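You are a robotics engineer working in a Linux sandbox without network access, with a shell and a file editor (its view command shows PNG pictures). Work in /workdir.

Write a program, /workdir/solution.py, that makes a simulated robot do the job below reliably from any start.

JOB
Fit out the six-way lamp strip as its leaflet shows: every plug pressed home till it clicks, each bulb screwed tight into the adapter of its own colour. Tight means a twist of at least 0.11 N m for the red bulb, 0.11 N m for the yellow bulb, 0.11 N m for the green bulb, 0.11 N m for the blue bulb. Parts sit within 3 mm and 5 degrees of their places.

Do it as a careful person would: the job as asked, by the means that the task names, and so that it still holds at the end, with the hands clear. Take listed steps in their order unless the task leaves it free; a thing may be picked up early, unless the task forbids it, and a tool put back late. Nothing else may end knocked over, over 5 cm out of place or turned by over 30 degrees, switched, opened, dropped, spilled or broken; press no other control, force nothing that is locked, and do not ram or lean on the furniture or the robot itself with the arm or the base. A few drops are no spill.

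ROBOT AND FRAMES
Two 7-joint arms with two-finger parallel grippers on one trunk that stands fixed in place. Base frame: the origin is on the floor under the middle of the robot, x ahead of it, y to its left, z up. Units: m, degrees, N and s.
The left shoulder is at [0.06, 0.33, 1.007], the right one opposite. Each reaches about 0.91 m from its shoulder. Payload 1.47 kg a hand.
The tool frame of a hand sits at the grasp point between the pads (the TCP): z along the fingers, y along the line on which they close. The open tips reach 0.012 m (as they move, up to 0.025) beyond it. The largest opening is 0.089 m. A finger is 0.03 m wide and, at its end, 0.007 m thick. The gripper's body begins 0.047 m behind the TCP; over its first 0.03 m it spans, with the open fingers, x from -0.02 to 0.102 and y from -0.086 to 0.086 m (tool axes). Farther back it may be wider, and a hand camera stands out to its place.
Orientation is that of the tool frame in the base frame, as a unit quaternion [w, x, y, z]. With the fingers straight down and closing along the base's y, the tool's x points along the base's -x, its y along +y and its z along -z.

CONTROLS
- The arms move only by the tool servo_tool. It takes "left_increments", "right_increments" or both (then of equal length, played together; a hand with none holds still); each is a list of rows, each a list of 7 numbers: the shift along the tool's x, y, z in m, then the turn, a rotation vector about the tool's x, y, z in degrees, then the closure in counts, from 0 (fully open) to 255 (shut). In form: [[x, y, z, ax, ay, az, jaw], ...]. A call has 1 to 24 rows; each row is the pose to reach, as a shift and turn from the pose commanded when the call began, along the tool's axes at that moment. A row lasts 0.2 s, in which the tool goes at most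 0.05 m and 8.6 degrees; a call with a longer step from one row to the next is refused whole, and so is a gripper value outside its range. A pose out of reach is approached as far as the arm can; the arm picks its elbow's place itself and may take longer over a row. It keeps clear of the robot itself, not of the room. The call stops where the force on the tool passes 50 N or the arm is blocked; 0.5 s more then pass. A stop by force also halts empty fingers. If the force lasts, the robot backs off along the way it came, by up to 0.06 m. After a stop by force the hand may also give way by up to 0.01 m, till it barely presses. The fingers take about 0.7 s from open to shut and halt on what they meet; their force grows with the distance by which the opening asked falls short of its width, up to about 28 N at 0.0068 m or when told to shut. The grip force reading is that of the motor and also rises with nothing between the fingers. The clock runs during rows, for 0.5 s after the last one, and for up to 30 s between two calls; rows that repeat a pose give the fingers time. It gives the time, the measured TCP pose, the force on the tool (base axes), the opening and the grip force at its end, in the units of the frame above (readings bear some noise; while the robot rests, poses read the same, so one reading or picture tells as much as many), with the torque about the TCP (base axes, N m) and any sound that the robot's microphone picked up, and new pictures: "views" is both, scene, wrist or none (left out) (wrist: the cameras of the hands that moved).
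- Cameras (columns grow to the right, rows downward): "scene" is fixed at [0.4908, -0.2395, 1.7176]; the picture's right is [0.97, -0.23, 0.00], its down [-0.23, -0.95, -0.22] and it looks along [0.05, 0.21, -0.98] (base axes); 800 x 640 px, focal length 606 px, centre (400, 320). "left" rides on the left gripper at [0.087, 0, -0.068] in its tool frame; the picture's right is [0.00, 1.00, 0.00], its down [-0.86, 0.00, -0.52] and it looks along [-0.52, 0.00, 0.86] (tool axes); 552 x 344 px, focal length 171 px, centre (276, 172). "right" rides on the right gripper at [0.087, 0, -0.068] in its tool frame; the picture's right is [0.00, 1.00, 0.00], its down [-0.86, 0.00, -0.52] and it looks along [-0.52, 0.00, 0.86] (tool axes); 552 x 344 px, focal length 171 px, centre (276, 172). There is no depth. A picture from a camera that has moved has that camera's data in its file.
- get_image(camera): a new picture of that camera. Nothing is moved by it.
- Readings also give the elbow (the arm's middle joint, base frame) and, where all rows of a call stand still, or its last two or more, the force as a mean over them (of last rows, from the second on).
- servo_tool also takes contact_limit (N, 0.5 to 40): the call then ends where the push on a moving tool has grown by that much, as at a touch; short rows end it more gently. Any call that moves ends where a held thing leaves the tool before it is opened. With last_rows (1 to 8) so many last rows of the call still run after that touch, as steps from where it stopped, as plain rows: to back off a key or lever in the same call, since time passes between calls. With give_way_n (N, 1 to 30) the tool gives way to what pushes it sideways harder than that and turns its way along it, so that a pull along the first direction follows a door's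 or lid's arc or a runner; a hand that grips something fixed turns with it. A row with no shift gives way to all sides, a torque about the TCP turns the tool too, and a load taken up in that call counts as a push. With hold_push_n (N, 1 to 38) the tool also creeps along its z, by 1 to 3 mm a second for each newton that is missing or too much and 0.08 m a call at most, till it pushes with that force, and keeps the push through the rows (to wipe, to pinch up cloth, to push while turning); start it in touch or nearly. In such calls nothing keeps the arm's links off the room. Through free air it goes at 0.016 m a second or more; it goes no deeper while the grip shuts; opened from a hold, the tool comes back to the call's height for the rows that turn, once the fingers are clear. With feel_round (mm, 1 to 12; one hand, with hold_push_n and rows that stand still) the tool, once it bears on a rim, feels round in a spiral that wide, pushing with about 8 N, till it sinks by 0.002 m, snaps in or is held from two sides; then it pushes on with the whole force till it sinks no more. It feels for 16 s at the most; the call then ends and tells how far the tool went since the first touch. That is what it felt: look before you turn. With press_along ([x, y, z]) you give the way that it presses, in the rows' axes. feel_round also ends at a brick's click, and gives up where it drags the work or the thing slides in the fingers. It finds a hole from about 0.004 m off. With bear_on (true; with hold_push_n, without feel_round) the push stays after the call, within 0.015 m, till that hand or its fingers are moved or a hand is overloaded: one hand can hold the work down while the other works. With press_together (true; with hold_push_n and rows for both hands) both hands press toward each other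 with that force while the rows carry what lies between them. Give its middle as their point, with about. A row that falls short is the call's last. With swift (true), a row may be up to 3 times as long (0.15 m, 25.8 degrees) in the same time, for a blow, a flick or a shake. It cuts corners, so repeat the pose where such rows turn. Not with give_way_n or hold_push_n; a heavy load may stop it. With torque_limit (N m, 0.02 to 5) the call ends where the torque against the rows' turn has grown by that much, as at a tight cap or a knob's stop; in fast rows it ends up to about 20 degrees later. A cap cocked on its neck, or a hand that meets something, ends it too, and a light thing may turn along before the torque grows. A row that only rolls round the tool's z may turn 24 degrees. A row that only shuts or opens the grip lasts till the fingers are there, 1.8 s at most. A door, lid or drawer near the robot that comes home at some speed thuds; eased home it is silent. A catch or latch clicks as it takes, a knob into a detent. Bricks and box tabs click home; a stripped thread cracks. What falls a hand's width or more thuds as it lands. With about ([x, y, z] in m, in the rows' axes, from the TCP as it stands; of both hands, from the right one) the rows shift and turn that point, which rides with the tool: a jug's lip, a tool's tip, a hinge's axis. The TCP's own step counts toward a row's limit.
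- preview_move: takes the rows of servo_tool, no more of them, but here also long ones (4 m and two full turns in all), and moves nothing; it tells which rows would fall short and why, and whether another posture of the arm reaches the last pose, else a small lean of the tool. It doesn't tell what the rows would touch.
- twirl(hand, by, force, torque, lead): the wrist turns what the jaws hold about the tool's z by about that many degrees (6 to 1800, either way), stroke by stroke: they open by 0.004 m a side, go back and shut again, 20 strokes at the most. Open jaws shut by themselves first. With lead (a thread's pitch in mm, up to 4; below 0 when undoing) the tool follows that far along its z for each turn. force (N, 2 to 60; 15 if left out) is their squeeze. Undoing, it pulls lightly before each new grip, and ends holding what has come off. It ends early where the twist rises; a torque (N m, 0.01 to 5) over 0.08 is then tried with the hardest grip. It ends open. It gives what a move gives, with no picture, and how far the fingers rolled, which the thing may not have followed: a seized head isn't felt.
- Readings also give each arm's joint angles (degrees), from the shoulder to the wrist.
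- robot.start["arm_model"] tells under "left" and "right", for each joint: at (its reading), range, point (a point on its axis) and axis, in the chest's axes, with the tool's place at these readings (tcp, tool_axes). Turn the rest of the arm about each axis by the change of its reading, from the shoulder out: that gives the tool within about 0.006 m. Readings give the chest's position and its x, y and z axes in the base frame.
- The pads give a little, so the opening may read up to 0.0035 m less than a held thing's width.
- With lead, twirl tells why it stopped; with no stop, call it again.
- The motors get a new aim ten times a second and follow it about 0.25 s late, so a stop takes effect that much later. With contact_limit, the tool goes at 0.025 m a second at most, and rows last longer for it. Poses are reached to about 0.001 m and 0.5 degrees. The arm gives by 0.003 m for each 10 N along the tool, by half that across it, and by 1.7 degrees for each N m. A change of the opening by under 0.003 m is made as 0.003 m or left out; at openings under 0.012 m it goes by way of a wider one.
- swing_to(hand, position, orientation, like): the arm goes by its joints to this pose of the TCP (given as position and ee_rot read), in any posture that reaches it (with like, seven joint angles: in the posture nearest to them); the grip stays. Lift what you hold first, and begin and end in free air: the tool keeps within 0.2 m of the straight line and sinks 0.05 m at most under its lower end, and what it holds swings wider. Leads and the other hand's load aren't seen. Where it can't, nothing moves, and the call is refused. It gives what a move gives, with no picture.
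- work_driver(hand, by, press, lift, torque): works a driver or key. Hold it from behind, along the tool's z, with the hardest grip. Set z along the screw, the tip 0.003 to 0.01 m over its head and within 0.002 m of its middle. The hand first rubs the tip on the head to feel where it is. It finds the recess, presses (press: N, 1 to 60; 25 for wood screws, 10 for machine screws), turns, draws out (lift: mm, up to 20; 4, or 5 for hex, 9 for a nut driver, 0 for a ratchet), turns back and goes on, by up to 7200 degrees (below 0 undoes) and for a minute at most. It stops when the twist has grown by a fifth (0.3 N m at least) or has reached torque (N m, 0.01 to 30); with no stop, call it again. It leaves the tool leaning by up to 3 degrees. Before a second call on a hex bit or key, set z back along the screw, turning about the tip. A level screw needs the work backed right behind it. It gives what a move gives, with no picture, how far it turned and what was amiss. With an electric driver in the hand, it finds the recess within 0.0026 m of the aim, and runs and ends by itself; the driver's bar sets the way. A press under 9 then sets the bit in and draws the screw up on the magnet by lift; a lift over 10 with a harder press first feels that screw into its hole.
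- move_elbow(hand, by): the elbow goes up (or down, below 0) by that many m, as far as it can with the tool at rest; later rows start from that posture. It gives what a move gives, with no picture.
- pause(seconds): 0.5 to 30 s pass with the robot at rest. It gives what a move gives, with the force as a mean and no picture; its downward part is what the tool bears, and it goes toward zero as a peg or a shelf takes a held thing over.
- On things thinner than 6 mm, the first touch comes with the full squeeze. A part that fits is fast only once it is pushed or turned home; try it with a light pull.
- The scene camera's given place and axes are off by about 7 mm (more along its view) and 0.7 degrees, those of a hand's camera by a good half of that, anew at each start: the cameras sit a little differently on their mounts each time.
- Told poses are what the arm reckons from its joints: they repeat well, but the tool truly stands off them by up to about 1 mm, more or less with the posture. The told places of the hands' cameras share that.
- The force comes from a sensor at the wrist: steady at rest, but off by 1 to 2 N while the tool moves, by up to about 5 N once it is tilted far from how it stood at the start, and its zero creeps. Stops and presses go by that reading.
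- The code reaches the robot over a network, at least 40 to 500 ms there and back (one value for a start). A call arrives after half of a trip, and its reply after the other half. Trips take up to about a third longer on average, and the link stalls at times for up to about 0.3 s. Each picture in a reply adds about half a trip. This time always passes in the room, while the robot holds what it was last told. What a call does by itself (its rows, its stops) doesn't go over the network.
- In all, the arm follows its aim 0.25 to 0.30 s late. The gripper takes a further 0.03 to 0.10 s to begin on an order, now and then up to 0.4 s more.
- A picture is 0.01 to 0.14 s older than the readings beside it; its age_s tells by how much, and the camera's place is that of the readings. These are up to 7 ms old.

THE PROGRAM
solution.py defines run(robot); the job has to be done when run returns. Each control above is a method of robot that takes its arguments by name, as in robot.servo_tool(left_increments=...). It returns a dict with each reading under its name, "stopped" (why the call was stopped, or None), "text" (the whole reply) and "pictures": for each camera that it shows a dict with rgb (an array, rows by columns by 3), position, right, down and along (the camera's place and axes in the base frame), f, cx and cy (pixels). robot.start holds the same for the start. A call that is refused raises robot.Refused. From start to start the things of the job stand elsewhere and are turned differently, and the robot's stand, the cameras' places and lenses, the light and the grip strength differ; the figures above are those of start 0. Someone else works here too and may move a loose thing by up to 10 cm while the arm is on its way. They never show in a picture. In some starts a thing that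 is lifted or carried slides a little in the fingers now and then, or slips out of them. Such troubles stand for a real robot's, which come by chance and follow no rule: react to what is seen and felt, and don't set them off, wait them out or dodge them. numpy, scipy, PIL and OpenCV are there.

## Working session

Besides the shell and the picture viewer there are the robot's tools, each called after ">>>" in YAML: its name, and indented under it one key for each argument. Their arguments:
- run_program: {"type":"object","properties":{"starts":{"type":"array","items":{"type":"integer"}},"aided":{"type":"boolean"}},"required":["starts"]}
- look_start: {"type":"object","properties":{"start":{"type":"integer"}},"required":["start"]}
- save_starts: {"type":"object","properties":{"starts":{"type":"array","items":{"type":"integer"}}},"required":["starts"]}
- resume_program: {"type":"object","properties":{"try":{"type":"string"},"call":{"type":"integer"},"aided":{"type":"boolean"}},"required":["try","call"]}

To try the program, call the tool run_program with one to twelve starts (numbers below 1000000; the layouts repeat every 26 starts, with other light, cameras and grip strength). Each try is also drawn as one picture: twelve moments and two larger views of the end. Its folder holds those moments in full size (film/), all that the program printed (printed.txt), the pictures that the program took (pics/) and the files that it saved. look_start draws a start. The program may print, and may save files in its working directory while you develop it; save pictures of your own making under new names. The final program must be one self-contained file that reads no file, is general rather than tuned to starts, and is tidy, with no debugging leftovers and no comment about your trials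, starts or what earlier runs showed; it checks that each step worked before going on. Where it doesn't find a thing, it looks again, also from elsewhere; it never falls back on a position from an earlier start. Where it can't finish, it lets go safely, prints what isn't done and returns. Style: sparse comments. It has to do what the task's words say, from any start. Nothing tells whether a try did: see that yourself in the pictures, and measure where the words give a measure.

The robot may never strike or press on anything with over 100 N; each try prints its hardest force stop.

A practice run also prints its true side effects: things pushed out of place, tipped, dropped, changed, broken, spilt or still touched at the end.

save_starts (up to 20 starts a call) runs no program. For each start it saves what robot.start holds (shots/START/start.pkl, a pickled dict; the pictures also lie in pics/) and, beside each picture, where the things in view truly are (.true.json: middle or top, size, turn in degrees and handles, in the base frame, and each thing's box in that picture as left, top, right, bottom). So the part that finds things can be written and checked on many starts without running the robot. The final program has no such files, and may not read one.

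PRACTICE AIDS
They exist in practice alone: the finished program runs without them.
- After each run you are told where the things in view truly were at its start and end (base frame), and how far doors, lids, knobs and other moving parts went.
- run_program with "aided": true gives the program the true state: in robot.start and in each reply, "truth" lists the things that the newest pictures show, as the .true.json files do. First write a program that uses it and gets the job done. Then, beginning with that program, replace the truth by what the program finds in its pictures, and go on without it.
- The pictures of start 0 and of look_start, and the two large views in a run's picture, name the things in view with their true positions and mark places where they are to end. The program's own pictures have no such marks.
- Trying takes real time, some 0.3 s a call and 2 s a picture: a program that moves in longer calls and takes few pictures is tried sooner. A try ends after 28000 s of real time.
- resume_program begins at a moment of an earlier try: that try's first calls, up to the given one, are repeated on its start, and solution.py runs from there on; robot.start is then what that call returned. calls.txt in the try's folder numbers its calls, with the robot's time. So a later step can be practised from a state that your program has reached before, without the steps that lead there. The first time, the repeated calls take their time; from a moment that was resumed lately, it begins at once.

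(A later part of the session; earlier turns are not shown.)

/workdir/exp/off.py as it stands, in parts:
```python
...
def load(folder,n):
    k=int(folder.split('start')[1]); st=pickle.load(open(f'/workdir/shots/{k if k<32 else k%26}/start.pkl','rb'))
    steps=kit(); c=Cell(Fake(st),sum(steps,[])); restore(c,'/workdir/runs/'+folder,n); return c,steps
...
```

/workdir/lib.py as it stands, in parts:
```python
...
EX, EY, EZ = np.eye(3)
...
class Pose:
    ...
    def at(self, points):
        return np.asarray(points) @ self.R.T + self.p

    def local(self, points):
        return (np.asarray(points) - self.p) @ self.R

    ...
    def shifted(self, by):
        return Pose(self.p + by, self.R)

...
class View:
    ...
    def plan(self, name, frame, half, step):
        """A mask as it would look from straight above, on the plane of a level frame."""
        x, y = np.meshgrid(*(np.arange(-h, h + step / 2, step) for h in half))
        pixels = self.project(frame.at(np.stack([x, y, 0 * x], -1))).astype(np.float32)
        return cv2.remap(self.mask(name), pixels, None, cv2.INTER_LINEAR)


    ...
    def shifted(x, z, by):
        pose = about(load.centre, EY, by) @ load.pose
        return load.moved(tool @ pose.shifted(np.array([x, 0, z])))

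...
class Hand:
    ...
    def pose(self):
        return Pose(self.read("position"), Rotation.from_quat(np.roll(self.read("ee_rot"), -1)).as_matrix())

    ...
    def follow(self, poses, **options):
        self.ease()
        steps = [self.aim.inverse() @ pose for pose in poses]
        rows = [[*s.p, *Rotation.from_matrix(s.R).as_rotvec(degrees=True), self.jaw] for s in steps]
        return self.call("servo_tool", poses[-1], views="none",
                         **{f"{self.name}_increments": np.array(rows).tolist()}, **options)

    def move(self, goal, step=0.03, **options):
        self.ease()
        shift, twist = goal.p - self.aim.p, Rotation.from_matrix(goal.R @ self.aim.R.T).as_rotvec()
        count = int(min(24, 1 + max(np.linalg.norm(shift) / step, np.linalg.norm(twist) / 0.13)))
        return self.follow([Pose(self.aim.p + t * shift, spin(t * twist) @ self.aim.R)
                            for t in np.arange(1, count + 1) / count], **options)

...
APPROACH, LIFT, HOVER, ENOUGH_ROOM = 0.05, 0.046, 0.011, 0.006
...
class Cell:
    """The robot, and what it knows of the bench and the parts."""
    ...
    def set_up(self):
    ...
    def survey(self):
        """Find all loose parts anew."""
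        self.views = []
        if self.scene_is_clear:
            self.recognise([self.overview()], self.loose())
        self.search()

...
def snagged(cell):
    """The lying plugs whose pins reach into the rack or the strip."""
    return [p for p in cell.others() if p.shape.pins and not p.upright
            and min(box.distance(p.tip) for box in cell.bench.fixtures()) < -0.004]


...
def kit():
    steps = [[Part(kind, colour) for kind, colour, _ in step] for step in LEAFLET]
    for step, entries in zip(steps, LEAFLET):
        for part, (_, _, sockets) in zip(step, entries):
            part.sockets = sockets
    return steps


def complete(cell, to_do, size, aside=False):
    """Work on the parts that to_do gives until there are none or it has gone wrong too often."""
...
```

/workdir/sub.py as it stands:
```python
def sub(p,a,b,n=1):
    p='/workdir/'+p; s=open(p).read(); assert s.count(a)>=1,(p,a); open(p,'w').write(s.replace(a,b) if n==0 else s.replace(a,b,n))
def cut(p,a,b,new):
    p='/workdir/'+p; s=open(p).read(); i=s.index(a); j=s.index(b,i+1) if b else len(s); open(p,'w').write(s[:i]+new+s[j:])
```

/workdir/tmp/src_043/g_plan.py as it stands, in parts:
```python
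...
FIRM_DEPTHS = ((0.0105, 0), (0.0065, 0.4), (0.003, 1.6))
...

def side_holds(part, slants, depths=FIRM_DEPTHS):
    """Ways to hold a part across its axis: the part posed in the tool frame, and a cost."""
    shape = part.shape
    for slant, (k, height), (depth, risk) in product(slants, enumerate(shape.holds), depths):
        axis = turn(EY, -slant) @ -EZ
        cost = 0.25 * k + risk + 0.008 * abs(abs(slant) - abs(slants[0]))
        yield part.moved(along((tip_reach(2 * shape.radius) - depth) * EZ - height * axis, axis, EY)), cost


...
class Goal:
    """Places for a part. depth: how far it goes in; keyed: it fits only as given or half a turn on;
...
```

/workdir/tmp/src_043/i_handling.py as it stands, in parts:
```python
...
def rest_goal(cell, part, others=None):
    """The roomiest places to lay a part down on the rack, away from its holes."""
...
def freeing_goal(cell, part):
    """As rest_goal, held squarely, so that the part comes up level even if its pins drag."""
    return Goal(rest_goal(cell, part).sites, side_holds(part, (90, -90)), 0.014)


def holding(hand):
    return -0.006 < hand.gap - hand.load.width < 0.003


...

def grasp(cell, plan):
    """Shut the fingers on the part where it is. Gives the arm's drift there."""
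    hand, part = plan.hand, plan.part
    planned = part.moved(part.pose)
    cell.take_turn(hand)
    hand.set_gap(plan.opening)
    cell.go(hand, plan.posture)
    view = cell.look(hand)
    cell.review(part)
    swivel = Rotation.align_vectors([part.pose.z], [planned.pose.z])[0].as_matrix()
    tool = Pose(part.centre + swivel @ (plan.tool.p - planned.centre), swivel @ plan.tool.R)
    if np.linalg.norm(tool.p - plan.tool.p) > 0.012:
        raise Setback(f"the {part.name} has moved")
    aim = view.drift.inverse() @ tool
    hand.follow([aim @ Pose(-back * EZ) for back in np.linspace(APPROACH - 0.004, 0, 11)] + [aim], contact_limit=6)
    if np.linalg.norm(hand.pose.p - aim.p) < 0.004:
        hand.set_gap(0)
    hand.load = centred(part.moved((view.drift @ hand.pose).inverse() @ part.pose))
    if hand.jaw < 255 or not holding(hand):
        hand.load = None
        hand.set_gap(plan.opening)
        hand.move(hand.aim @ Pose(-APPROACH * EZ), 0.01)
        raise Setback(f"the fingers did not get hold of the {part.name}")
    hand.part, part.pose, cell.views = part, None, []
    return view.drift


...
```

```bash
cd /workdir && python3 - <<'EOF'
from sub import *
sub('src/i_handling.py','''    grasp(cell, plan)
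    lifted = hand.aim.shifted(LIFT * EZ)
    if not any(hand.move(lifted, 0.002, contact_limit=7) for _ in range(4)):
''','''    # A standing part may be caught in a thread or a socket, and must then not be pulled at.
    care = {"contact_limit": 7} if plan.part.upright else {}
    grasp(cell, plan)
    lifted = hand.aim.shifted(LIFT * EZ)
    if not any(hand.move(lifted, 0.002, **care) for _ in range(4)):
''')
sub('src/i_handling.py','''    hand.follow([aim @ Pose(-back * EZ) for back in np.linspace(APPROACH - 0.004, 0, 11)] + [aim], contact_limit=6)
''','''    hand.move(aim @ Pose(-APPROACH * EZ))
    hand.follow([aim @ Pose(-back * EZ) for back in np.linspace(APPROACH - 0.004, 0, 11)] + [aim], contact_limit=6)
''')
EOF
cat > exp/e43.py <<'EOF'
def FROM_START(robot):
    steps = kit(); cell = Cell(robot, sum(steps, [])); cell.set_up()
    complete(cell, lambda: snagged(cell), 1, aside=True)
    cell.survey()
EOF
python3 build.py exp/dev.py exp/e43.py; ./lg.sh runs/045_start85 | grep -B4 -A3 "out of the"; ./lg.sh runs/045_start87 | grep -B4 -A3 "no clear"; n=$(grep "does not go in" runs/045_start19/log.txt | head -1 | cut -d' ' -f1);  W=160 ./lf.sh 045_start19 $((n-22)) $((n)) | grep -E "lower|load|look|NOTE"
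```

```text
13 32 SETBACK no clear way for the arm
13 32 SETBACK no clear way for the arm
13 32 SETBACK no clear way for the arm
13 32 SETBACK no clear way for the arm
13 32 SETBACK out of the arm's reach
16 39 plan lay_down 0 green bulb right c2.77 sl0 ro0 op88 2.7s
21 56 NOTE pick green bulb right c2.19 END op88 ->14
33 81 NOTE boxed ['night light'] 16s
285 604 NOTE pick yellow adapter left c2.64 sl82 d6 op53 ->19
296 627 REFUSED swing_to left [147  79 -73 132 -26  26 124] [378.1 -68.  859.8] it found no way ther
296 627 REFUSED swing_to left [137  67 -70 128 -25  32 116] [399.9 -45.1 840. ] it found no way ther
296 627 REFUSED swing_to left [149  75 -79 134 -28  26 119] [378.1 -68.  909.8] it found no way ther
296 627 SETBACK no clear way for the arm
302 638 plan plug_in 30 yellow adapter left c0.62 sl0 ro0 op53 0.6s
302 638 NOTE pick yellow adapter left c0.62 sl0 d11 op53 ->31
303 640 SETBACK no clear way for the arm
306 645 plan plug_in 30 yellow adapter left c1.67 sl0 ro0 op53 1.8s
306 645 NOTE pick yellow adapter left c1.67 sl0 d6 op53 ->31
     320 677.5 l servo 8 ('hold_push_n', 26) g 40.8 F [-5.6, 3.2, 24.3]  heard: snap
730 1507 NOTE bore 0.162 at -33
731 1508 NOTE screwed green bulb 711 sw 45 sl 0 [-0.5 0. 0.1]
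733 1511 look 91 drift [-0.9 0.1 -0.1]
735 1514 look 69 drift [-0.1 0.4 0.5]
735 1514 NOTE pick blue bulb left cost 0.99 sl24 d10 op57 ->14
738 1520 look 119 drift [-0.7 -0. -0.1]
742 1530 look 114 drift [-0.8 0.3 -0. ]
742 1530 load [-0.4 -0.1 12.7] [ 56.1 0.4 -11.7] blue bulb [430.3 83.1 825.3] tilt 55 ERR [-8.7 -8.9 7.3] tilt 0 yaw -19.0 pins -15/-35
745 1534 look 4 drift [-0. 0. 0.]
745 1534 load [-1.1 -0. 13.6] [ 56. 1. -12.] blue bulb [712.2 18.6 872.6] tilt 1 ERR [-9.8 -5.4 -6.4] tilt 54 yaw -44.0 pins -15/-1
746 1538 lower -> -4.8
```

>>> run_program:
  starts: [19,45,71,97]
  aided: true

```text
start 19: the program ran to its end; ended at 84 s after 40 calls; force stops 0; side effects: none; picture: runs/046_start19/film.png
truly, at the start (base frame, m): dome night light middle [0.417, 0.211, 0.753], turned -160.0 degrees; dome night light middle [0.331, 0.199, 0.754], turned 127.0 degrees; red bulb adapter middle [0.298, 0.025, 0.75], turned -71.0 degrees; yellow bulb adapter middle [0.584, 0.067, 0.756], turned -163.0 degrees; green bulb adapter middle [0.625, 0.002, 0.75], turned 133.0 degrees; blue bulb adapter middle [0.6, -0.212, 0.75], turned 41.0 degrees; red bulb middle [0.685, -0.134, 0.749], turned -122.0 degrees; yellow bulb middle [0.43, -0.114, 0.749], turned -103.0 degrees; green bulb middle [0.381, 0.036, 0.772], turned -45.0 degrees; blue bulb middle [0.438, 0.092, 0.772], turned -19.0 degrees; stand post middle [0.714, -0.219, 0.8], turned -45.0 degrees; stopper rod middle [0.755, -0.178, 0.806], turned -45.0 degrees; lamp strip leaflet middle [0.711, 0.273, 0.863], turned -44.0 degrees; bean hopper middle [0.806, -0.127, 0.778], turned -45.0 degrees
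truly, at the end (base frame, m): dome night light middle [0.417, 0.211, 0.753], turned -160.0 degrees; dome night light middle [0.331, 0.199, 0.754], turned 127.0 degrees; red bulb adapter middle [0.298, 0.025, 0.75], turned -71.0 degrees; yellow bulb adapter middle [0.601, -0.088, 0.775], turned -135.0 degrees; green bulb adapter middle [0.625, 0.002, 0.75], turned 133.0 degrees; blue bulb adapter middle [0.6, -0.212, 0.75], turned 41.0 degrees; red bulb middle [0.685, -0.134, 0.749], turned -122.0 degrees; yellow bulb middle [0.43, -0.114, 0.749], turned -103.0 degrees; green bulb middle [0.381, 0.036, 0.772], turned -45.0 degrees; blue bulb middle [0.438, 0.092, 0.772], turned -19.0 degrees

start 45: the program ran to its end; ended at 73 s after 32 calls; force stops 0; side effects: none; picture: runs/046_start45/film.png
truly, at the start (base frame, m): dome night light middle [0.417, 0.211, 0.753], turned -160.0 degrees; dome night light middle [0.331, 0.199, 0.754], turned 127.0 degrees; red bulb adapter middle [0.298, 0.025, 0.75], turned -71.0 degrees; yellow bulb adapter middle [0.584, 0.067, 0.756], turned -163.0 degrees; green bulb adapter middle [0.625, 0.002, 0.75], turned 133.0 degrees; blue bulb adapter middle [0.6, -0.212, 0.75], turned 41.0 degrees; red bulb middle [0.685, -0.134, 0.749], turned -122.0 degrees; yellow bulb middle [0.43, -0.114, 0.749], turned -103.0 degrees; green bulb middle [0.381, 0.036, 0.772], turned -45.0 degrees; blue bulb middle [0.438, 0.092, 0.772], turned -19.0 degrees; lamp strip leaflet middle [0.711, 0.273, 0.863], turned -44.0 degrees; stand post middle [0.714, -0.219, 0.8], turned -45.0 degrees; stopper rod middle [0.755, -0.178, 0.806], turned -45.0 degrees; bean hopper middle [0.806, -0.127, 0.778], turned -45.0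 degrees
truly, at the end (base frame, m): dome night light middle [0.417, 0.211, 0.753], turned -160.0 degrees; dome night light middle [0.331, 0.199, 0.754], turned 127.0 degrees; red bulb adapter middle [0.298, 0.025, 0.75], turned -71.0 degrees; yellow bulb adapter middle [0.599, -0.088, 0.774], turned -134.0 degrees; green bulb adapter middle [0.623, -0.006, 0.751], turned -138.0 degrees; blue bulb adapter middle [0.6, -0.212, 0.75], turned 41.0 degrees; red bulb middle [0.685, -0.134, 0.749], turned -122.0 degrees; yellow bulb middle [0.43, -0.114, 0.749], turned -103.0 degrees; green bulb middle [0.381, 0.036, 0.772], turned -45.0 degrees; blue bulb middle [0.438, 0.092, 0.772], turned -19.0 degrees

start 71: the program ran to its end; ended at 150 s after 67 calls; force stops 0; side effects: none; picture: runs/046_start71/film.png
truly, at the start (base frame, m): dome night light middle [0.417, 0.211, 0.753], turned -160.0 degrees; dome night light middle [0.331, 0.199, 0.754], turned 127.0 degrees; red bulb adapter middle [0.298, 0.025, 0.75], turned -71.0 degrees; yellow bulb adapter middle [0.584, 0.067, 0.756], turned -163.0 degrees; green bulb adapter middle [0.625, 0.002, 0.75], turned 133.0 degrees; blue bulb adapter middle [0.6, -0.212, 0.75], turned 41.0 degrees; red bulb middle [0.685, -0.134, 0.749], turned -122.0 degrees; yellow bulb middle [0.43, -0.114, 0.749], turned -103.0 degrees; green bulb middle [0.381, 0.036, 0.772], turned -45.0 degrees; blue bulb middle [0.438, 0.092, 0.772], turned -19.0 degrees; lamp strip leaflet middle [0.711, 0.273, 0.863], turned -44.0 degrees
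truly, at the end (base frame, m): dome night light middle [0.417, 0.211, 0.753], turned -160.0 degrees; dome night light middle [0.331, 0.199, 0.754], turned 127.0 degrees; red bulb adapter middle [0.298, 0.025, 0.75], turned -71.0 degrees; yellow bulb adapter middle [0.588, 0.064, 0.762], turned -92.0 degrees; green bulb adapter middle [0.625, 0.002, 0.75], turned 133.0 degrees; blue bulb adapter middle [0.6, -0.212, 0.75], turned 41.0 degrees; red bulb middle [0.685, -0.134, 0.749], turned -122.0 degrees; yellow bulb middle [0.43, -0.114, 0.749], turned -103.0 degrees; green bulb middle [0.381, 0.036, 0.772], turned -45.0 degrees; blue bulb middle [0.438, 0.092, 0.772], turned -19.0 degrees
the yellow adapter slipped from the fingers
the yellow adapter slipped from the fingers
the yellow adapter slipped from the fingers

start 97: the program ran to its end; ended at 178 s after 77 calls; force stops 0; side effects: none; picture: runs/046_start97/film.png
truly, at the start (base frame, m): dome night light middle [0.417, 0.211, 0.753], turned -160.0 degrees; dome night light middle [0.331, 0.199, 0.754], turned 127.0 degrees; red bulb adapter middle [0.298, 0.025, 0.75], turned -71.0 degrees; yellow bulb adapter middle [0.584, 0.067, 0.756], turned -163.0 degrees; green bulb adapter middle [0.625, 0.002, 0.75], turned 133.0 degrees; blue bulb adapter middle [0.6, -0.212, 0.75], turned 41.0 degrees; red bulb middle [0.685, -0.134, 0.749], turned -122.0 degrees; yellow bulb middle [0.43, -0.114, 0.749], turned -103.0 degrees; green bulb middle [0.381, 0.036, 0.772], turned -45.0 degrees; blue bulb middle [0.438, 0.092, 0.772], turned -19.0 degrees; stand post middle [0.714, -0.219, 0.8], turned -45.0 degrees; stopper rod middle [0.755, -0.178, 0.806], turned -45.0 degrees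; spacer sleeve middle [0.728, -0.325, 0.745], turned -45.0 degrees; lamp strip leaflet middle [0.711, 0.273, 0.863], turned -44.0 degrees; bean hopper middle [0.806, -0.127, 0.778], turned -45.0 degrees
truly, at the end (base frame, m): dome night light middle [0.417, 0.211, 0.753], turned -160.0 degrees; dome night light middle [0.331, 0.199, 0.754], turned 127.0 degrees; red bulb adapter middle [0.298, 0.025, 0.75], turned -71.0 degrees; yellow bulb adapter middle [0.603, -0.083, 0.775], turned 45.0 degrees; green bulb adapter middle [0.634, 0.006, 0.75], turned 35.0 degrees; blue bulb adapter middle [0.6, -0.212, 0.75], turned 41.0 degrees; red bulb middle [0.685, -0.134, 0.749], turned -122.0 degrees; yellow bulb middle [0.43, -0.114, 0.749], turned -103.0 degrees; green bulb middle [0.381, 0.036, 0.772], turned -45.0 degrees; blue bulb middle [0.438, 0.092, 0.772], turned -19.0 degrees
the yellow adapter slipped from the fingers
the yellow adapter slipped from the fingers
```

```bash
cd /workdir && for k in 19 45 71 97; do echo "## $k"; grep -E "NOTE pick| servo 2[34] |servo 1[0-9] \[|load|inspect" runs/046_start$k/log.txt | sed -E 's/  +/ /g; s/yellow adapter//' | cut -c1-150; done
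```

```text
## 19
15 40 inspect  [584.1 67.5 753.7] tilt 92 ERR [ 0.1 0.5 -2.3] tilt 97 yaw -163.0 pins 142/81
23 54 NOTE pick  right cost 3.42 sl-90 d6 op46 ->14
 30 71.1 r servo 24 [564.1 60.1 814. ] g 40.5 F [-0.1, 0.3, -0.6] T [-0.05, -0.01, -0.01] 
31 71 load [-2.1 -0.1 24.1] [-57.3 0.1 -2. ]  [587.6 62.4 793. ] tilt 90 ERR [ 1.6 0.4 -1. ] tilt 92 yaw -70.0 pins 131/81
34 74 load [-3. -0.1 24.8] [-57.2 0.1 -2.6]  [600.7 -86.5 798.1] tilt 89 ERR [-0.3 -0.5 -1.9] tilt 92 yaw -138.0 pins -132/75
## 45
15 43 inspect  [584.3 67.7 753.8] tilt 91 ERR [ 0.3 0.7 -2.2] tilt 97 yaw -163.0 pins 136/72
15 43 NOTE pick  left cost 2.41 sl-90 d11 op46 ->14
 22 58.0 l servo 24 [568.3 55.5 812.9] g 40.4 F [-0.2, -0.6, -1.2] T [0.06, -0.03, 0.01] 
23 58 load [-1.3 -0.1 16.9] [-56.3 0.1 -10.4]  [584.5 65. 792.5] tilt 81 ERR [ 0.5 -1. -2.5] tilt 85 yaw 69.0 pins 105/70
26 64 load [-0.8 -0.2 16.7] [-56.4 0.1 -10.3]  [601.6 -86.2 799.9] tilt 90 ERR [ 0.6 -0.2 -2.1] tilt 94 yaw 136.0 pins 47/75
## 71
15 40 inspect  [585.3 67.1 754.1] tilt 92 ERR [ 1.3 0.1 -1.9] tilt 97 yaw -163.0 pins 138/75
15 40 NOTE pick  right cost 1.85 sl-90 d6 op49 ->14
 22 57.3 r servo 24 [565.3 58.8 820. ] g 0.0 F [-0.7, -0.2, 0.6] T [0.04, 0.01, 0.01] stopped in row 24 (right hand): the held thing left the tool; 
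35 81 inspect  [587.9 67.4 773.3] tilt 89 ERR [-0.1 -0.6 0.3] tilt 87 yaw 34.0 pins -30/88
35 81 NOTE pick  left cost 1.51 sl-90 d11 op53 ->14
 42 98.7 l servo 24 [573.5 54.2 838.8] g 0.0 F [-0.3, -0.1, 0.2] T [0.01, -0.03, 0.01] stopped in row 24 (left hand): the held thing left the tool; 
52 118 inspect  [582.1 70.1 760.9] tilt 106 ERR [ 1.1 0.1 -1.1] tilt 109 yaw -105.0 pins -99/65
52 118 NOTE pick  right cost 2.44 sl90 d6 op53 ->14
 62 143.1 r servo 24 [557.5 62.8 816.8] g 0.0 F [0.1, -0.6, 0.0] T [0.09, 0.03, 0.05] stopped in row 24 (right hand): the held thing left the tool; 
## 97
15 46 inspect  [584.7 68.1 753.7] tilt 91 ERR [ 0.7 1.1 -2.3] tilt 97 yaw -163.0 pins 138/78
15 46 NOTE pick  left cost 2.31 sl-90 d11 op46 ->14
 22 62.4 l servo 24 [566.9 59.7 810.8] g 40.0 F [11.7, 13.3, -9.2] T [1.53, -1.14, 0.75] 
23 62 load [-8.2 0. 22.3] [-56. -0. -12.4]  [584.7 64.5 785.8] tilt 81 ERR [-0.3 -0.5 -3.2] tilt 86 yaw -36.0 pins 93/75
37 94 inspect  [589.2 65.4 761.8] tilt 107 ERR [ 1.2 1.4 -0.2] tilt 110 yaw -91.0 pins -87/65
37 94 NOTE pick  right cost 3.85 sl90 d3 op49 ->14
 45 113.8 r servo 24 [559.2 57.1 816.8] g 35.2 F [-6.5, -0.4, -1.2] T [0.04, 0.32, 0.22] 
47 115 load [ 0.8 0.3 38.9] [ 53.9 -0. -19.6]  [597. 62.1 785. ] tilt 89 ERR [ 6. -1.9 0. ] tilt 88 yaw -44.0 pins -52/70
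58 141 inspect  [579.1 74.2 761.2] tilt 105 ERR [ 1.1 1.2 -0.8] tilt 108 yaw -126.0 pins -137/74
58 141 NOTE pick  right cost 1.70 sl90 d11 op53 ->14
 66 160.9 r servo 24 [551.2 59.6 812.3] g 40.4 F [0.0, -0.3, 1.0] T [0.0, -0.05, -0.04] 
67 161 load [-1.4 -0.1 22.3] [ 54.6 -0.1 -17.5]  [576.5 71.9 790.4] tilt 88 ERR [ 0.5 0.9 -0.6] tilt 89 yaw -60.0 pins -37/85
71 168 load [-1.8 -0.1 22.6] [ 54.7 -0.1 -17.2]  [603.3 -85.4 799. ] tilt 90 ERR [ 0.3 -0.4 -1. ] tilt 91 yaw -147.0 pins 112/90
```

```bash
cd /workdir && python3 - <<'EOF'
from sub import *
sub('src/g_plan.py','''def side_holds(part, slants, depths=FIRM_DEPTHS):''','''def side_holds(part, slants, depths=FIRM_DEPTHS, heights=()):''')
sub('src/g_plan.py','''enumerate(shape.holds), depths)''','''enumerate([*heights, *shape.holds]), depths)''')
sub('src/i_handling.py','''    """As rest_goal, held squarely, so that the part comes up level even if its pins drag."""
    return Goal(rest_goal(cell, part).sites, side_holds(part, (90, -90)), 0.014)''','''    """As rest_goal, held squarely and near the foot, so that the plug comes up level even if its pins drag."""
    holds = [(load, cost + 100 * load.pose.local(EZ * 0)[2]) for load, cost in side_holds(part, (90, -90), heights=[0.028])]
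    return Goal(rest_goal(cell, part).sites, [(load, cost - 2.8) for load, cost in holds], 0.014)''')
EOF
python3 build.py exp/dev.py exp/e43.py
```

```text
(no output)
```

>>> run_program:
  starts: [19,71,97,123]
  aided: true

```text
start 19: the program ran to its end; ended at 73 s after 32 calls; force stops 0; side effects: none; picture: runs/047_start19/film.png
truly, at the start (base frame, m): dome night light middle [0.417, 0.211, 0.753], turned -160.0 degrees; dome night light middle [0.331, 0.199, 0.754], turned 127.0 degrees; red bulb adapter middle [0.298, 0.025, 0.75], turned -71.0 degrees; yellow bulb adapter middle [0.584, 0.067, 0.756], turned -163.0 degrees; green bulb adapter middle [0.625, 0.002, 0.75], turned 133.0 degrees; blue bulb adapter middle [0.6, -0.212, 0.75], turned 41.0 degrees; red bulb middle [0.685, -0.134, 0.749], turned -122.0 degrees; yellow bulb middle [0.43, -0.114, 0.749], turned -103.0 degrees; green bulb middle [0.381, 0.036, 0.772], turned -45.0 degrees; blue bulb middle [0.438, 0.092, 0.772], turned -19.0 degrees; stand post middle [0.714, -0.219, 0.8], turned -45.0 degrees; stopper rod middle [0.755, -0.178, 0.806], turned -45.0 degrees; lamp strip leaflet middle [0.711, 0.273, 0.863], turned -44.0 degrees; bean hopper middle [0.806, -0.127, 0.778], turned -45.0 degrees
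truly, at the end (base frame, m): dome night light middle [0.417, 0.211, 0.753], turned -160.0 degrees; dome night light middle [0.331, 0.199, 0.754], turned 127.0 degrees; red bulb adapter middle [0.298, 0.025, 0.75], turned -71.0 degrees; yellow bulb adapter middle [0.594, -0.095, 0.775], turned -135.0 degrees; green bulb adapter middle [0.625, 0.002, 0.75], turned 133.0 degrees; blue bulb adapter middle [0.6, -0.212, 0.75], turned 41.0 degrees; red bulb middle [0.685, -0.134, 0.749], turned -122.0 degrees; yellow bulb middle [0.43, -0.114, 0.749], turned -103.0 degrees; green bulb middle [0.381, 0.036, 0.772], turned -45.0 degrees; blue bulb middle [0.438, 0.092, 0.772], turned -19.0 degrees

start 71: the program ran to its end; ended at 72 s after 33 calls; force stops 1, the hardest at 50 N; side effects: none; picture: runs/047_start71/film.png
truly, at the start (base frame, m): dome night light middle [0.417, 0.211, 0.753], turned -160.0 degrees; dome night light middle [0.331, 0.199, 0.754], turned 127.0 degrees; red bulb adapter middle [0.298, 0.025, 0.75], turned -71.0 degrees; yellow bulb adapter middle [0.584, 0.067, 0.756], turned -163.0 degrees; green bulb adapter middle [0.625, 0.002, 0.75], turned 133.0 degrees; blue bulb adapter middle [0.6, -0.212, 0.75], turned 41.0 degrees; red bulb middle [0.685, -0.134, 0.749], turned -122.0 degrees; yellow bulb middle [0.43, -0.114, 0.749], turned -103.0 degrees; green bulb middle [0.381, 0.036, 0.772], turned -45.0 degrees; blue bulb middle [0.438, 0.092, 0.772], turned -19.0 degrees; lamp strip leaflet middle [0.711, 0.273, 0.863], turned -44.0 degrees
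truly, at the end (base frame, m): dome night light middle [0.417, 0.211, 0.753], turned -160.0 degrees; dome night light middle [0.331, 0.199, 0.754], turned 127.0 degrees; red bulb adapter middle [0.298, 0.025, 0.75], turned -71.0 degrees; yellow bulb adapter middle [0.598, -0.091, 0.775], turned -135.0 degrees; green bulb adapter middle [0.625, 0.002, 0.75], turned 133.0 degrees; blue bulb adapter middle [0.6, -0.212, 0.75], turned 41.0 degrees; red bulb middle [0.685, -0.134, 0.749], turned -122.0 degrees; yellow bulb middle [0.43, -0.114, 0.749], turned -103.0 degrees; green bulb middle [0.381, 0.036, 0.772], turned -45.0 degrees; blue bulb middle [0.438, 0.092, 0.772], turned -19.0 degrees

start 97: the program ran to its end; ended at 81 s after 32 calls; force stops 0; side effects: none; picture: runs/047_start97/film.png
truly, at the start (base frame, m): dome night light middle [0.417, 0.211, 0.753], turned -160.0 degrees; dome night light middle [0.331, 0.199, 0.754], turned 127.0 degrees; red bulb adapter middle [0.298, 0.025, 0.75], turned -71.0 degrees; yellow bulb adapter middle [0.584, 0.067, 0.756], turned -163.0 degrees; green bulb adapter middle [0.625, 0.002, 0.75], turned 133.0 degrees; blue bulb adapter middle [0.6, -0.212, 0.75], turned 41.0 degrees; red bulb middle [0.685, -0.134, 0.749], turned -122.0 degrees; yellow bulb middle [0.43, -0.114, 0.749], turned -103.0 degrees; green bulb middle [0.381, 0.036, 0.772], turned -45.0 degrees; blue bulb middle [0.438, 0.092, 0.772], turned -19.0 degrees; stand post middle [0.714, -0.219, 0.8], turned -45.0 degrees; stopper rod middle [0.755, -0.178, 0.806], turned -45.0 degrees; spacer sleeve middle [0.728, -0.325, 0.745], turned -45.0 degrees; lamp strip leaflet middle [0.711, 0.273, 0.863], turned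 -44.0 degrees; bean hopper middle [0.806, -0.127, 0.778], turned -45.0 degrees
truly, at the end (base frame, m): dome night light middle [0.417, 0.211, 0.753], turned -160.0 degrees; dome night light middle [0.331, 0.199, 0.754], turned 127.0 degrees; red bulb adapter middle [0.298, 0.025, 0.75], turned -71.0 degrees; yellow bulb adapter middle [0.596, -0.091, 0.775], turned -135.0 degrees; green bulb adapter middle [0.625, 0.002, 0.75], turned 133.0 degrees; blue bulb adapter middle [0.6, -0.212, 0.75], turned 41.0 degrees; red bulb middle [0.685, -0.134, 0.749], turned -122.0 degrees; yellow bulb middle [0.43, -0.114, 0.749], turned -103.0 degrees; green bulb middle [0.381, 0.036, 0.772], turned -45.0 degrees; blue bulb middle [0.438, 0.092, 0.772], turned -19.0 degrees

start 123: the program ran to its end; ended at 84 s after 32 calls; force stops 0; side effects: none; picture: runs/047_start123/film.png
truly, at the start (base frame, m): dome night light middle [0.417, 0.211, 0.753], turned -160.0 degrees; dome night light middle [0.331, 0.199, 0.754], turned 127.0 degrees; red bulb adapter middle [0.298, 0.025, 0.75], turned -71.0 degrees; yellow bulb adapter middle [0.584, 0.067, 0.756], turned -163.0 degrees; green bulb adapter middle [0.625, 0.002, 0.75], turned 133.0 degrees; blue bulb adapter middle [0.6, -0.212, 0.75], turned 41.0 degrees; red bulb middle [0.685, -0.134, 0.749], turned -122.0 degrees; yellow bulb middle [0.43, -0.114, 0.749], turned -103.0 degrees; green bulb middle [0.381, 0.036, 0.772], turned -45.0 degrees; blue bulb middle [0.438, 0.092, 0.772], turned -19.0 degrees; stand post middle [0.714, -0.219, 0.8], turned -45.0 degrees; stopper rod middle [0.755, -0.178, 0.806], turned -45.0 degrees; lamp strip leaflet middle [0.711, 0.273,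 0.863], turned -44.0 degrees; bean hopper middle [0.806, -0.127, 0.778], turned -45.0 degrees
truly, at the end (base frame, m): dome night light middle [0.417, 0.211, 0.753], turned -160.0 degrees; dome night light middle [0.331, 0.199, 0.754], turned 127.0 degrees; red bulb adapter middle [0.298, 0.025, 0.75], turned -71.0 degrees; yellow bulb adapter middle [0.603, -0.087, 0.775], turned -135.0 degrees; green bulb adapter middle [0.615, -0.008, 0.751], turned -137.0 degrees; blue bulb adapter middle [0.6, -0.212, 0.75], turned 41.0 degrees; red bulb middle [0.685, -0.134, 0.749], turned -122.0 degrees; yellow bulb middle [0.43, -0.114, 0.749], turned -103.0 degrees; green bulb middle [0.381, 0.036, 0.772], turned -45.0 degrees; blue bulb middle [0.438, 0.092, 0.772], turned -19.0 degrees
```

```bash
cd /workdir && for k in 19 71 97 123; do echo "## $k"; grep -E "NOTE pick| servo 2[34] |servo 1[0-9] \[|load|inspect" runs/047_start$k/log.txt | sed -E 's/  +/ /g; s/yellow adapter//' | cut -c1-150; done
```

```text
## 19
15 43 inspect  [583.9 67.4 753.6] tilt 92 ERR [-0.1 0.4 -2.4] tilt 97 yaw -163.0 pins 140/78
15 43 NOTE pick  left cost 3.32 sl-90 d7 op46 ->14
 22 58.3 l servo 24 [577.4 63.3 817.5] g 40.1 F [-0.9, -1.1, 1.7] T [0.1, -0.11, 0.01] 
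23 58 load [-19.5 0.1 21.9] [-55.9 0. -12.6]  [582.3 61.4 791.5] tilt 80 ERR [-0.7 -1.6 -3.5] tilt 84 yaw 20.0 pins 89/74
26 64 load [-19.5 0. 21.8] [-55.9 0. -12.8]  [600.9 -86.5 798.7] tilt 90 ERR [-1.1 0.5 -3.3] tilt 94 yaw -151.0 pins 14/90
## 71
15 38 inspect  [585.5 67. 754.2] tilt 92 ERR [ 1.5 0. -1.8] tilt 97 yaw -163.0 pins 139/78
15 38 NOTE pick  right cost 2.13 sl-90 d7 op49 ->14
 22 53.1 r servo 24 [579.6 67.1 807. ] g 40.8 F [8.9, 8.0, -15.3] T [2.04, -1.05, 0.67] stops so far: 1, the hardest at 50 N stopped in row 20 (right 
24 55 load [-19. -0. 15.] [-56. -0. -12.]  [581.7 61.6 798.1] tilt 80 ERR [ 0.7 -1.4 -1.9] tilt 84 yaw 27.0 pins 91/74
27 60 load [-19.3 -0. 15.3] [-56. -0. -12.1]  [603.2 -87.2 799. ] tilt 90 ERR [ 0.2 -0.2 -3. ] tilt 94 yaw -152.0 pins 47/90
## 97
15 47 inspect  [584.8 68.1 753.6] tilt 91 ERR [ 0.8 1.1 -2.4] tilt 97 yaw -163.0 pins 137/76
15 47 NOTE pick  left cost 2.16 sl-90 d10 op46 ->14
 22 63.3 l servo 24 [577.3 65.5 813.3] g 40.4 F [0.1, -1.1, -0.8] T [0.16, 0.03, 0.03] 
23 63 load [-19.8 0. 15.4] [-56. -0.1 -12.2]  [580.9 64.2 793.8] tilt 79 ERR [-0.1 -0.8 -3.2] tilt 84 yaw 31.0 pins 94/72
26 70 load [-19.9 -0. 15.5] [-55.9 -0.2 -12.4]  [603.5 -84.5 799. ] tilt 90 ERR [ 0.5 1.5 -4. ] tilt 94 yaw -151.0 pins -14/90
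## 123
15 46 inspect  [583.5 66.9 753.3] tilt 91 ERR [-0.5 -0.1 -2.7] tilt 97 yaw -163.0 pins 139/78
15 46 NOTE pick  left cost 2.48 sl-90 d11 op46 ->14
 22 64.0 l servo 24 [578. 62.4 812.4] g 39.9 F [-0.5, -0.4, -0.3] T [0.04, -0.06, 0.01] 
23 64 load [-19.9 0.1 15.7] [-56.4 -0. -10.2]  [580.4 60.9 793.3] tilt 82 ERR [-1.6 -2.1 -3.7] tilt 86 yaw 31.0 pins 95/76
26 71 load [-20.2 0.1 15.9] [-56.4 -0. -10.2]  [600.4 -87.7 798.5] tilt 90 ERR [-1.6 0.3 -4.5] tilt 94 yaw -154.0 pins 73/90
```

```bash
cd /workdir && python3 - <<'EOF'
from sub import *
sub('src/g_plan.py','''depths=FIRM_DEPTHS, heights=()):''','''depths=FIRM_DEPTHS, heights=None):''')
sub('src/g_plan.py','''enumerate([*heights, *shape.holds]), depths)''','''enumerate(heights or shape.holds), depths)''')
cut('src/i_handling.py','    holds = [(load, cost + 100','def holding','''    return Goal(rest_goal(cell, part).sites, side_holds(part, (90, -90), heights=[0.028]), 0.014)


''')
EOF
python3 build.py exp/dev.py; export PYTHONPATH=$PYTHONPATH:exp OMP_NUM_THREADS=1;  W=170 ./lf.sh 045_start19 746 790 | grep -E "lower|load|NOTE|SETB|plan|heard"; cat exp/t42.py; python3 exp/pv.py 045_start19:738,742,745; W=170 ./lf.sh 045_start85 8 16 | cut -c1-140 | grep -v found
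```

```text
746 1538 lower -> -4.8
748 1540 SETBACK the blue bulb does not go in
751 1543 load [-0.7 -0. 13.4] [ 56. 0.3 -12.1] blue bulb [503. -85.3 803.3] tilt 1 ERR [-11. -6.3 -5.7] tilt 54 yaw -44.0 pins -15/0
752 1546 lower -> 7.4
757 1553 plan stand_up 0 blue bulb right cost 2.18 slant -66 roll 0 open 57 0.7s
762 1562 NOTE pick blue bulb right cost 1.82 sl-66 d7 op57 ->14
769 1577 load [ 0.4 -0. 16.5] [-52.9 0.3 -22.1] blue bulb [524.5 -72.1 818.7] tilt 80 ERR [ 0.5 -0.1 0.7] tilt 80 yaw -57.0 pins -62/-0
773 1583 load [ 0.9 0. 16.4] [-53.2 0.3 -21.4] blue bulb [710. 17. 870.8] tilt 1 ERR [-0. -1. -0.2] tilt 0 yaw -151.0 pins -180/0
774 1587 lower -> 0.8
776 1590 plan screw 45 blue bulb right cost 1.66 slant 36 roll 0 open 52 0.4s
from off import *
if len(sys.argv)>2: exec(open(sys.argv[2]).read())
data=pickle.load(open('/workdir/tmp/bulbs2.pkl','rb')); res={}
def sl(p): z=p.pose.z; return np.degrees(np.arctan2(z[0],-z[2]))
rng=np.random.default_rng(0); k=0
data=[d for i,d in enumerate(data) if d[3]<6 and (d[2]>30 or i%4==0)]
for f,r,ref,q in data[int(sys.argv[1])::2]:
    v,S,parts,load=rec(r); load=load.moved(about(load.centre,EY,sl(load)-ref)@load.pose); assert abs(sl(load)-ref)<1
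    for by in (0,rng.choice([-18,18])):
        e=sl(fit_load(v,load.moved(about(load.centre,EY,by)@load.pose)))-ref
        res.setdefault((ref>30,abs(by)),[]).append(abs(e))
        if abs(e)>7 and by==0: print('false',f[2:3],f[-2:],r['n'],load.colour,round(ref),by,round(e))
for k,v in sorted(res.items()): print(k,len(v),np.percentile(v,[50,90]),(np.array(v)>7).sum())
8 15.0 r swing 0 [568.1 -0.8 902.5] g 88.8 F [0.0,1.0,0.0] T [-0.14,-0.01,-0.03] [ 40 28 -2 91 -20 60 109]
10 16.4 r swing 0 [427.2 136.3 904.8] g 88.8 F [-0.4,1.2,-0.8] T [-0.18,-0.06,-0.03] [ 55 30 3 88 -20 68 127]
11 16 gauge right [503.3 -30.3 752.8] -44.96 [ 0. 180.1 25.1] [-0.4 -0.8 -7.4 13.4 4.2 -4.9] [293,216,192] 0.9s
11 16 11.2s
11 16 == checkpoint
11 16 plan lay_down 0 green bulb right cost 1.28 slant 0 roll 0 open 88 2.0s
12 32.0 r swing 0 [246.1 127.2 814.7] g 88.8 F [-0.4,-0.4,-0.2] T [0.01,-0.05,0.01] [ 67 22 1 113 1 53 96]
13 32 look 1 drift [ 0. -0. 0.]
13 32 SETBACK no clear way for the arm
13 32 SETBACK no clear way for the arm
13 32 SETBACK no clear way for the arm
13 32 SETBACK no clear way for the arm
13 32 SETBACK no clear way for the arm
13 32 SETBACK out of the arm's reach
13 32 == checkpoint
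14 37.1 r swing 0 [ 223.8 -391.4 984.1] g 88.8 F [0.6,-1.8,0.1] T [0.21,0.07,-0.11] [-25 -27 2 140 2 103 110]
15 39.2 r swing 0 [ 71.2 -659.8 1097.3] g 88.8 F [0.0,0.3,0.2] T [-0.04,0.0,0.0] [-88 -28 0 122 0 86 120]
16 39 3.6s
16 39 == checkpoint
16 39 plan lay_down 0 green bulb right cost 2.77 slant 0 roll 0 open 88 2.7s
```

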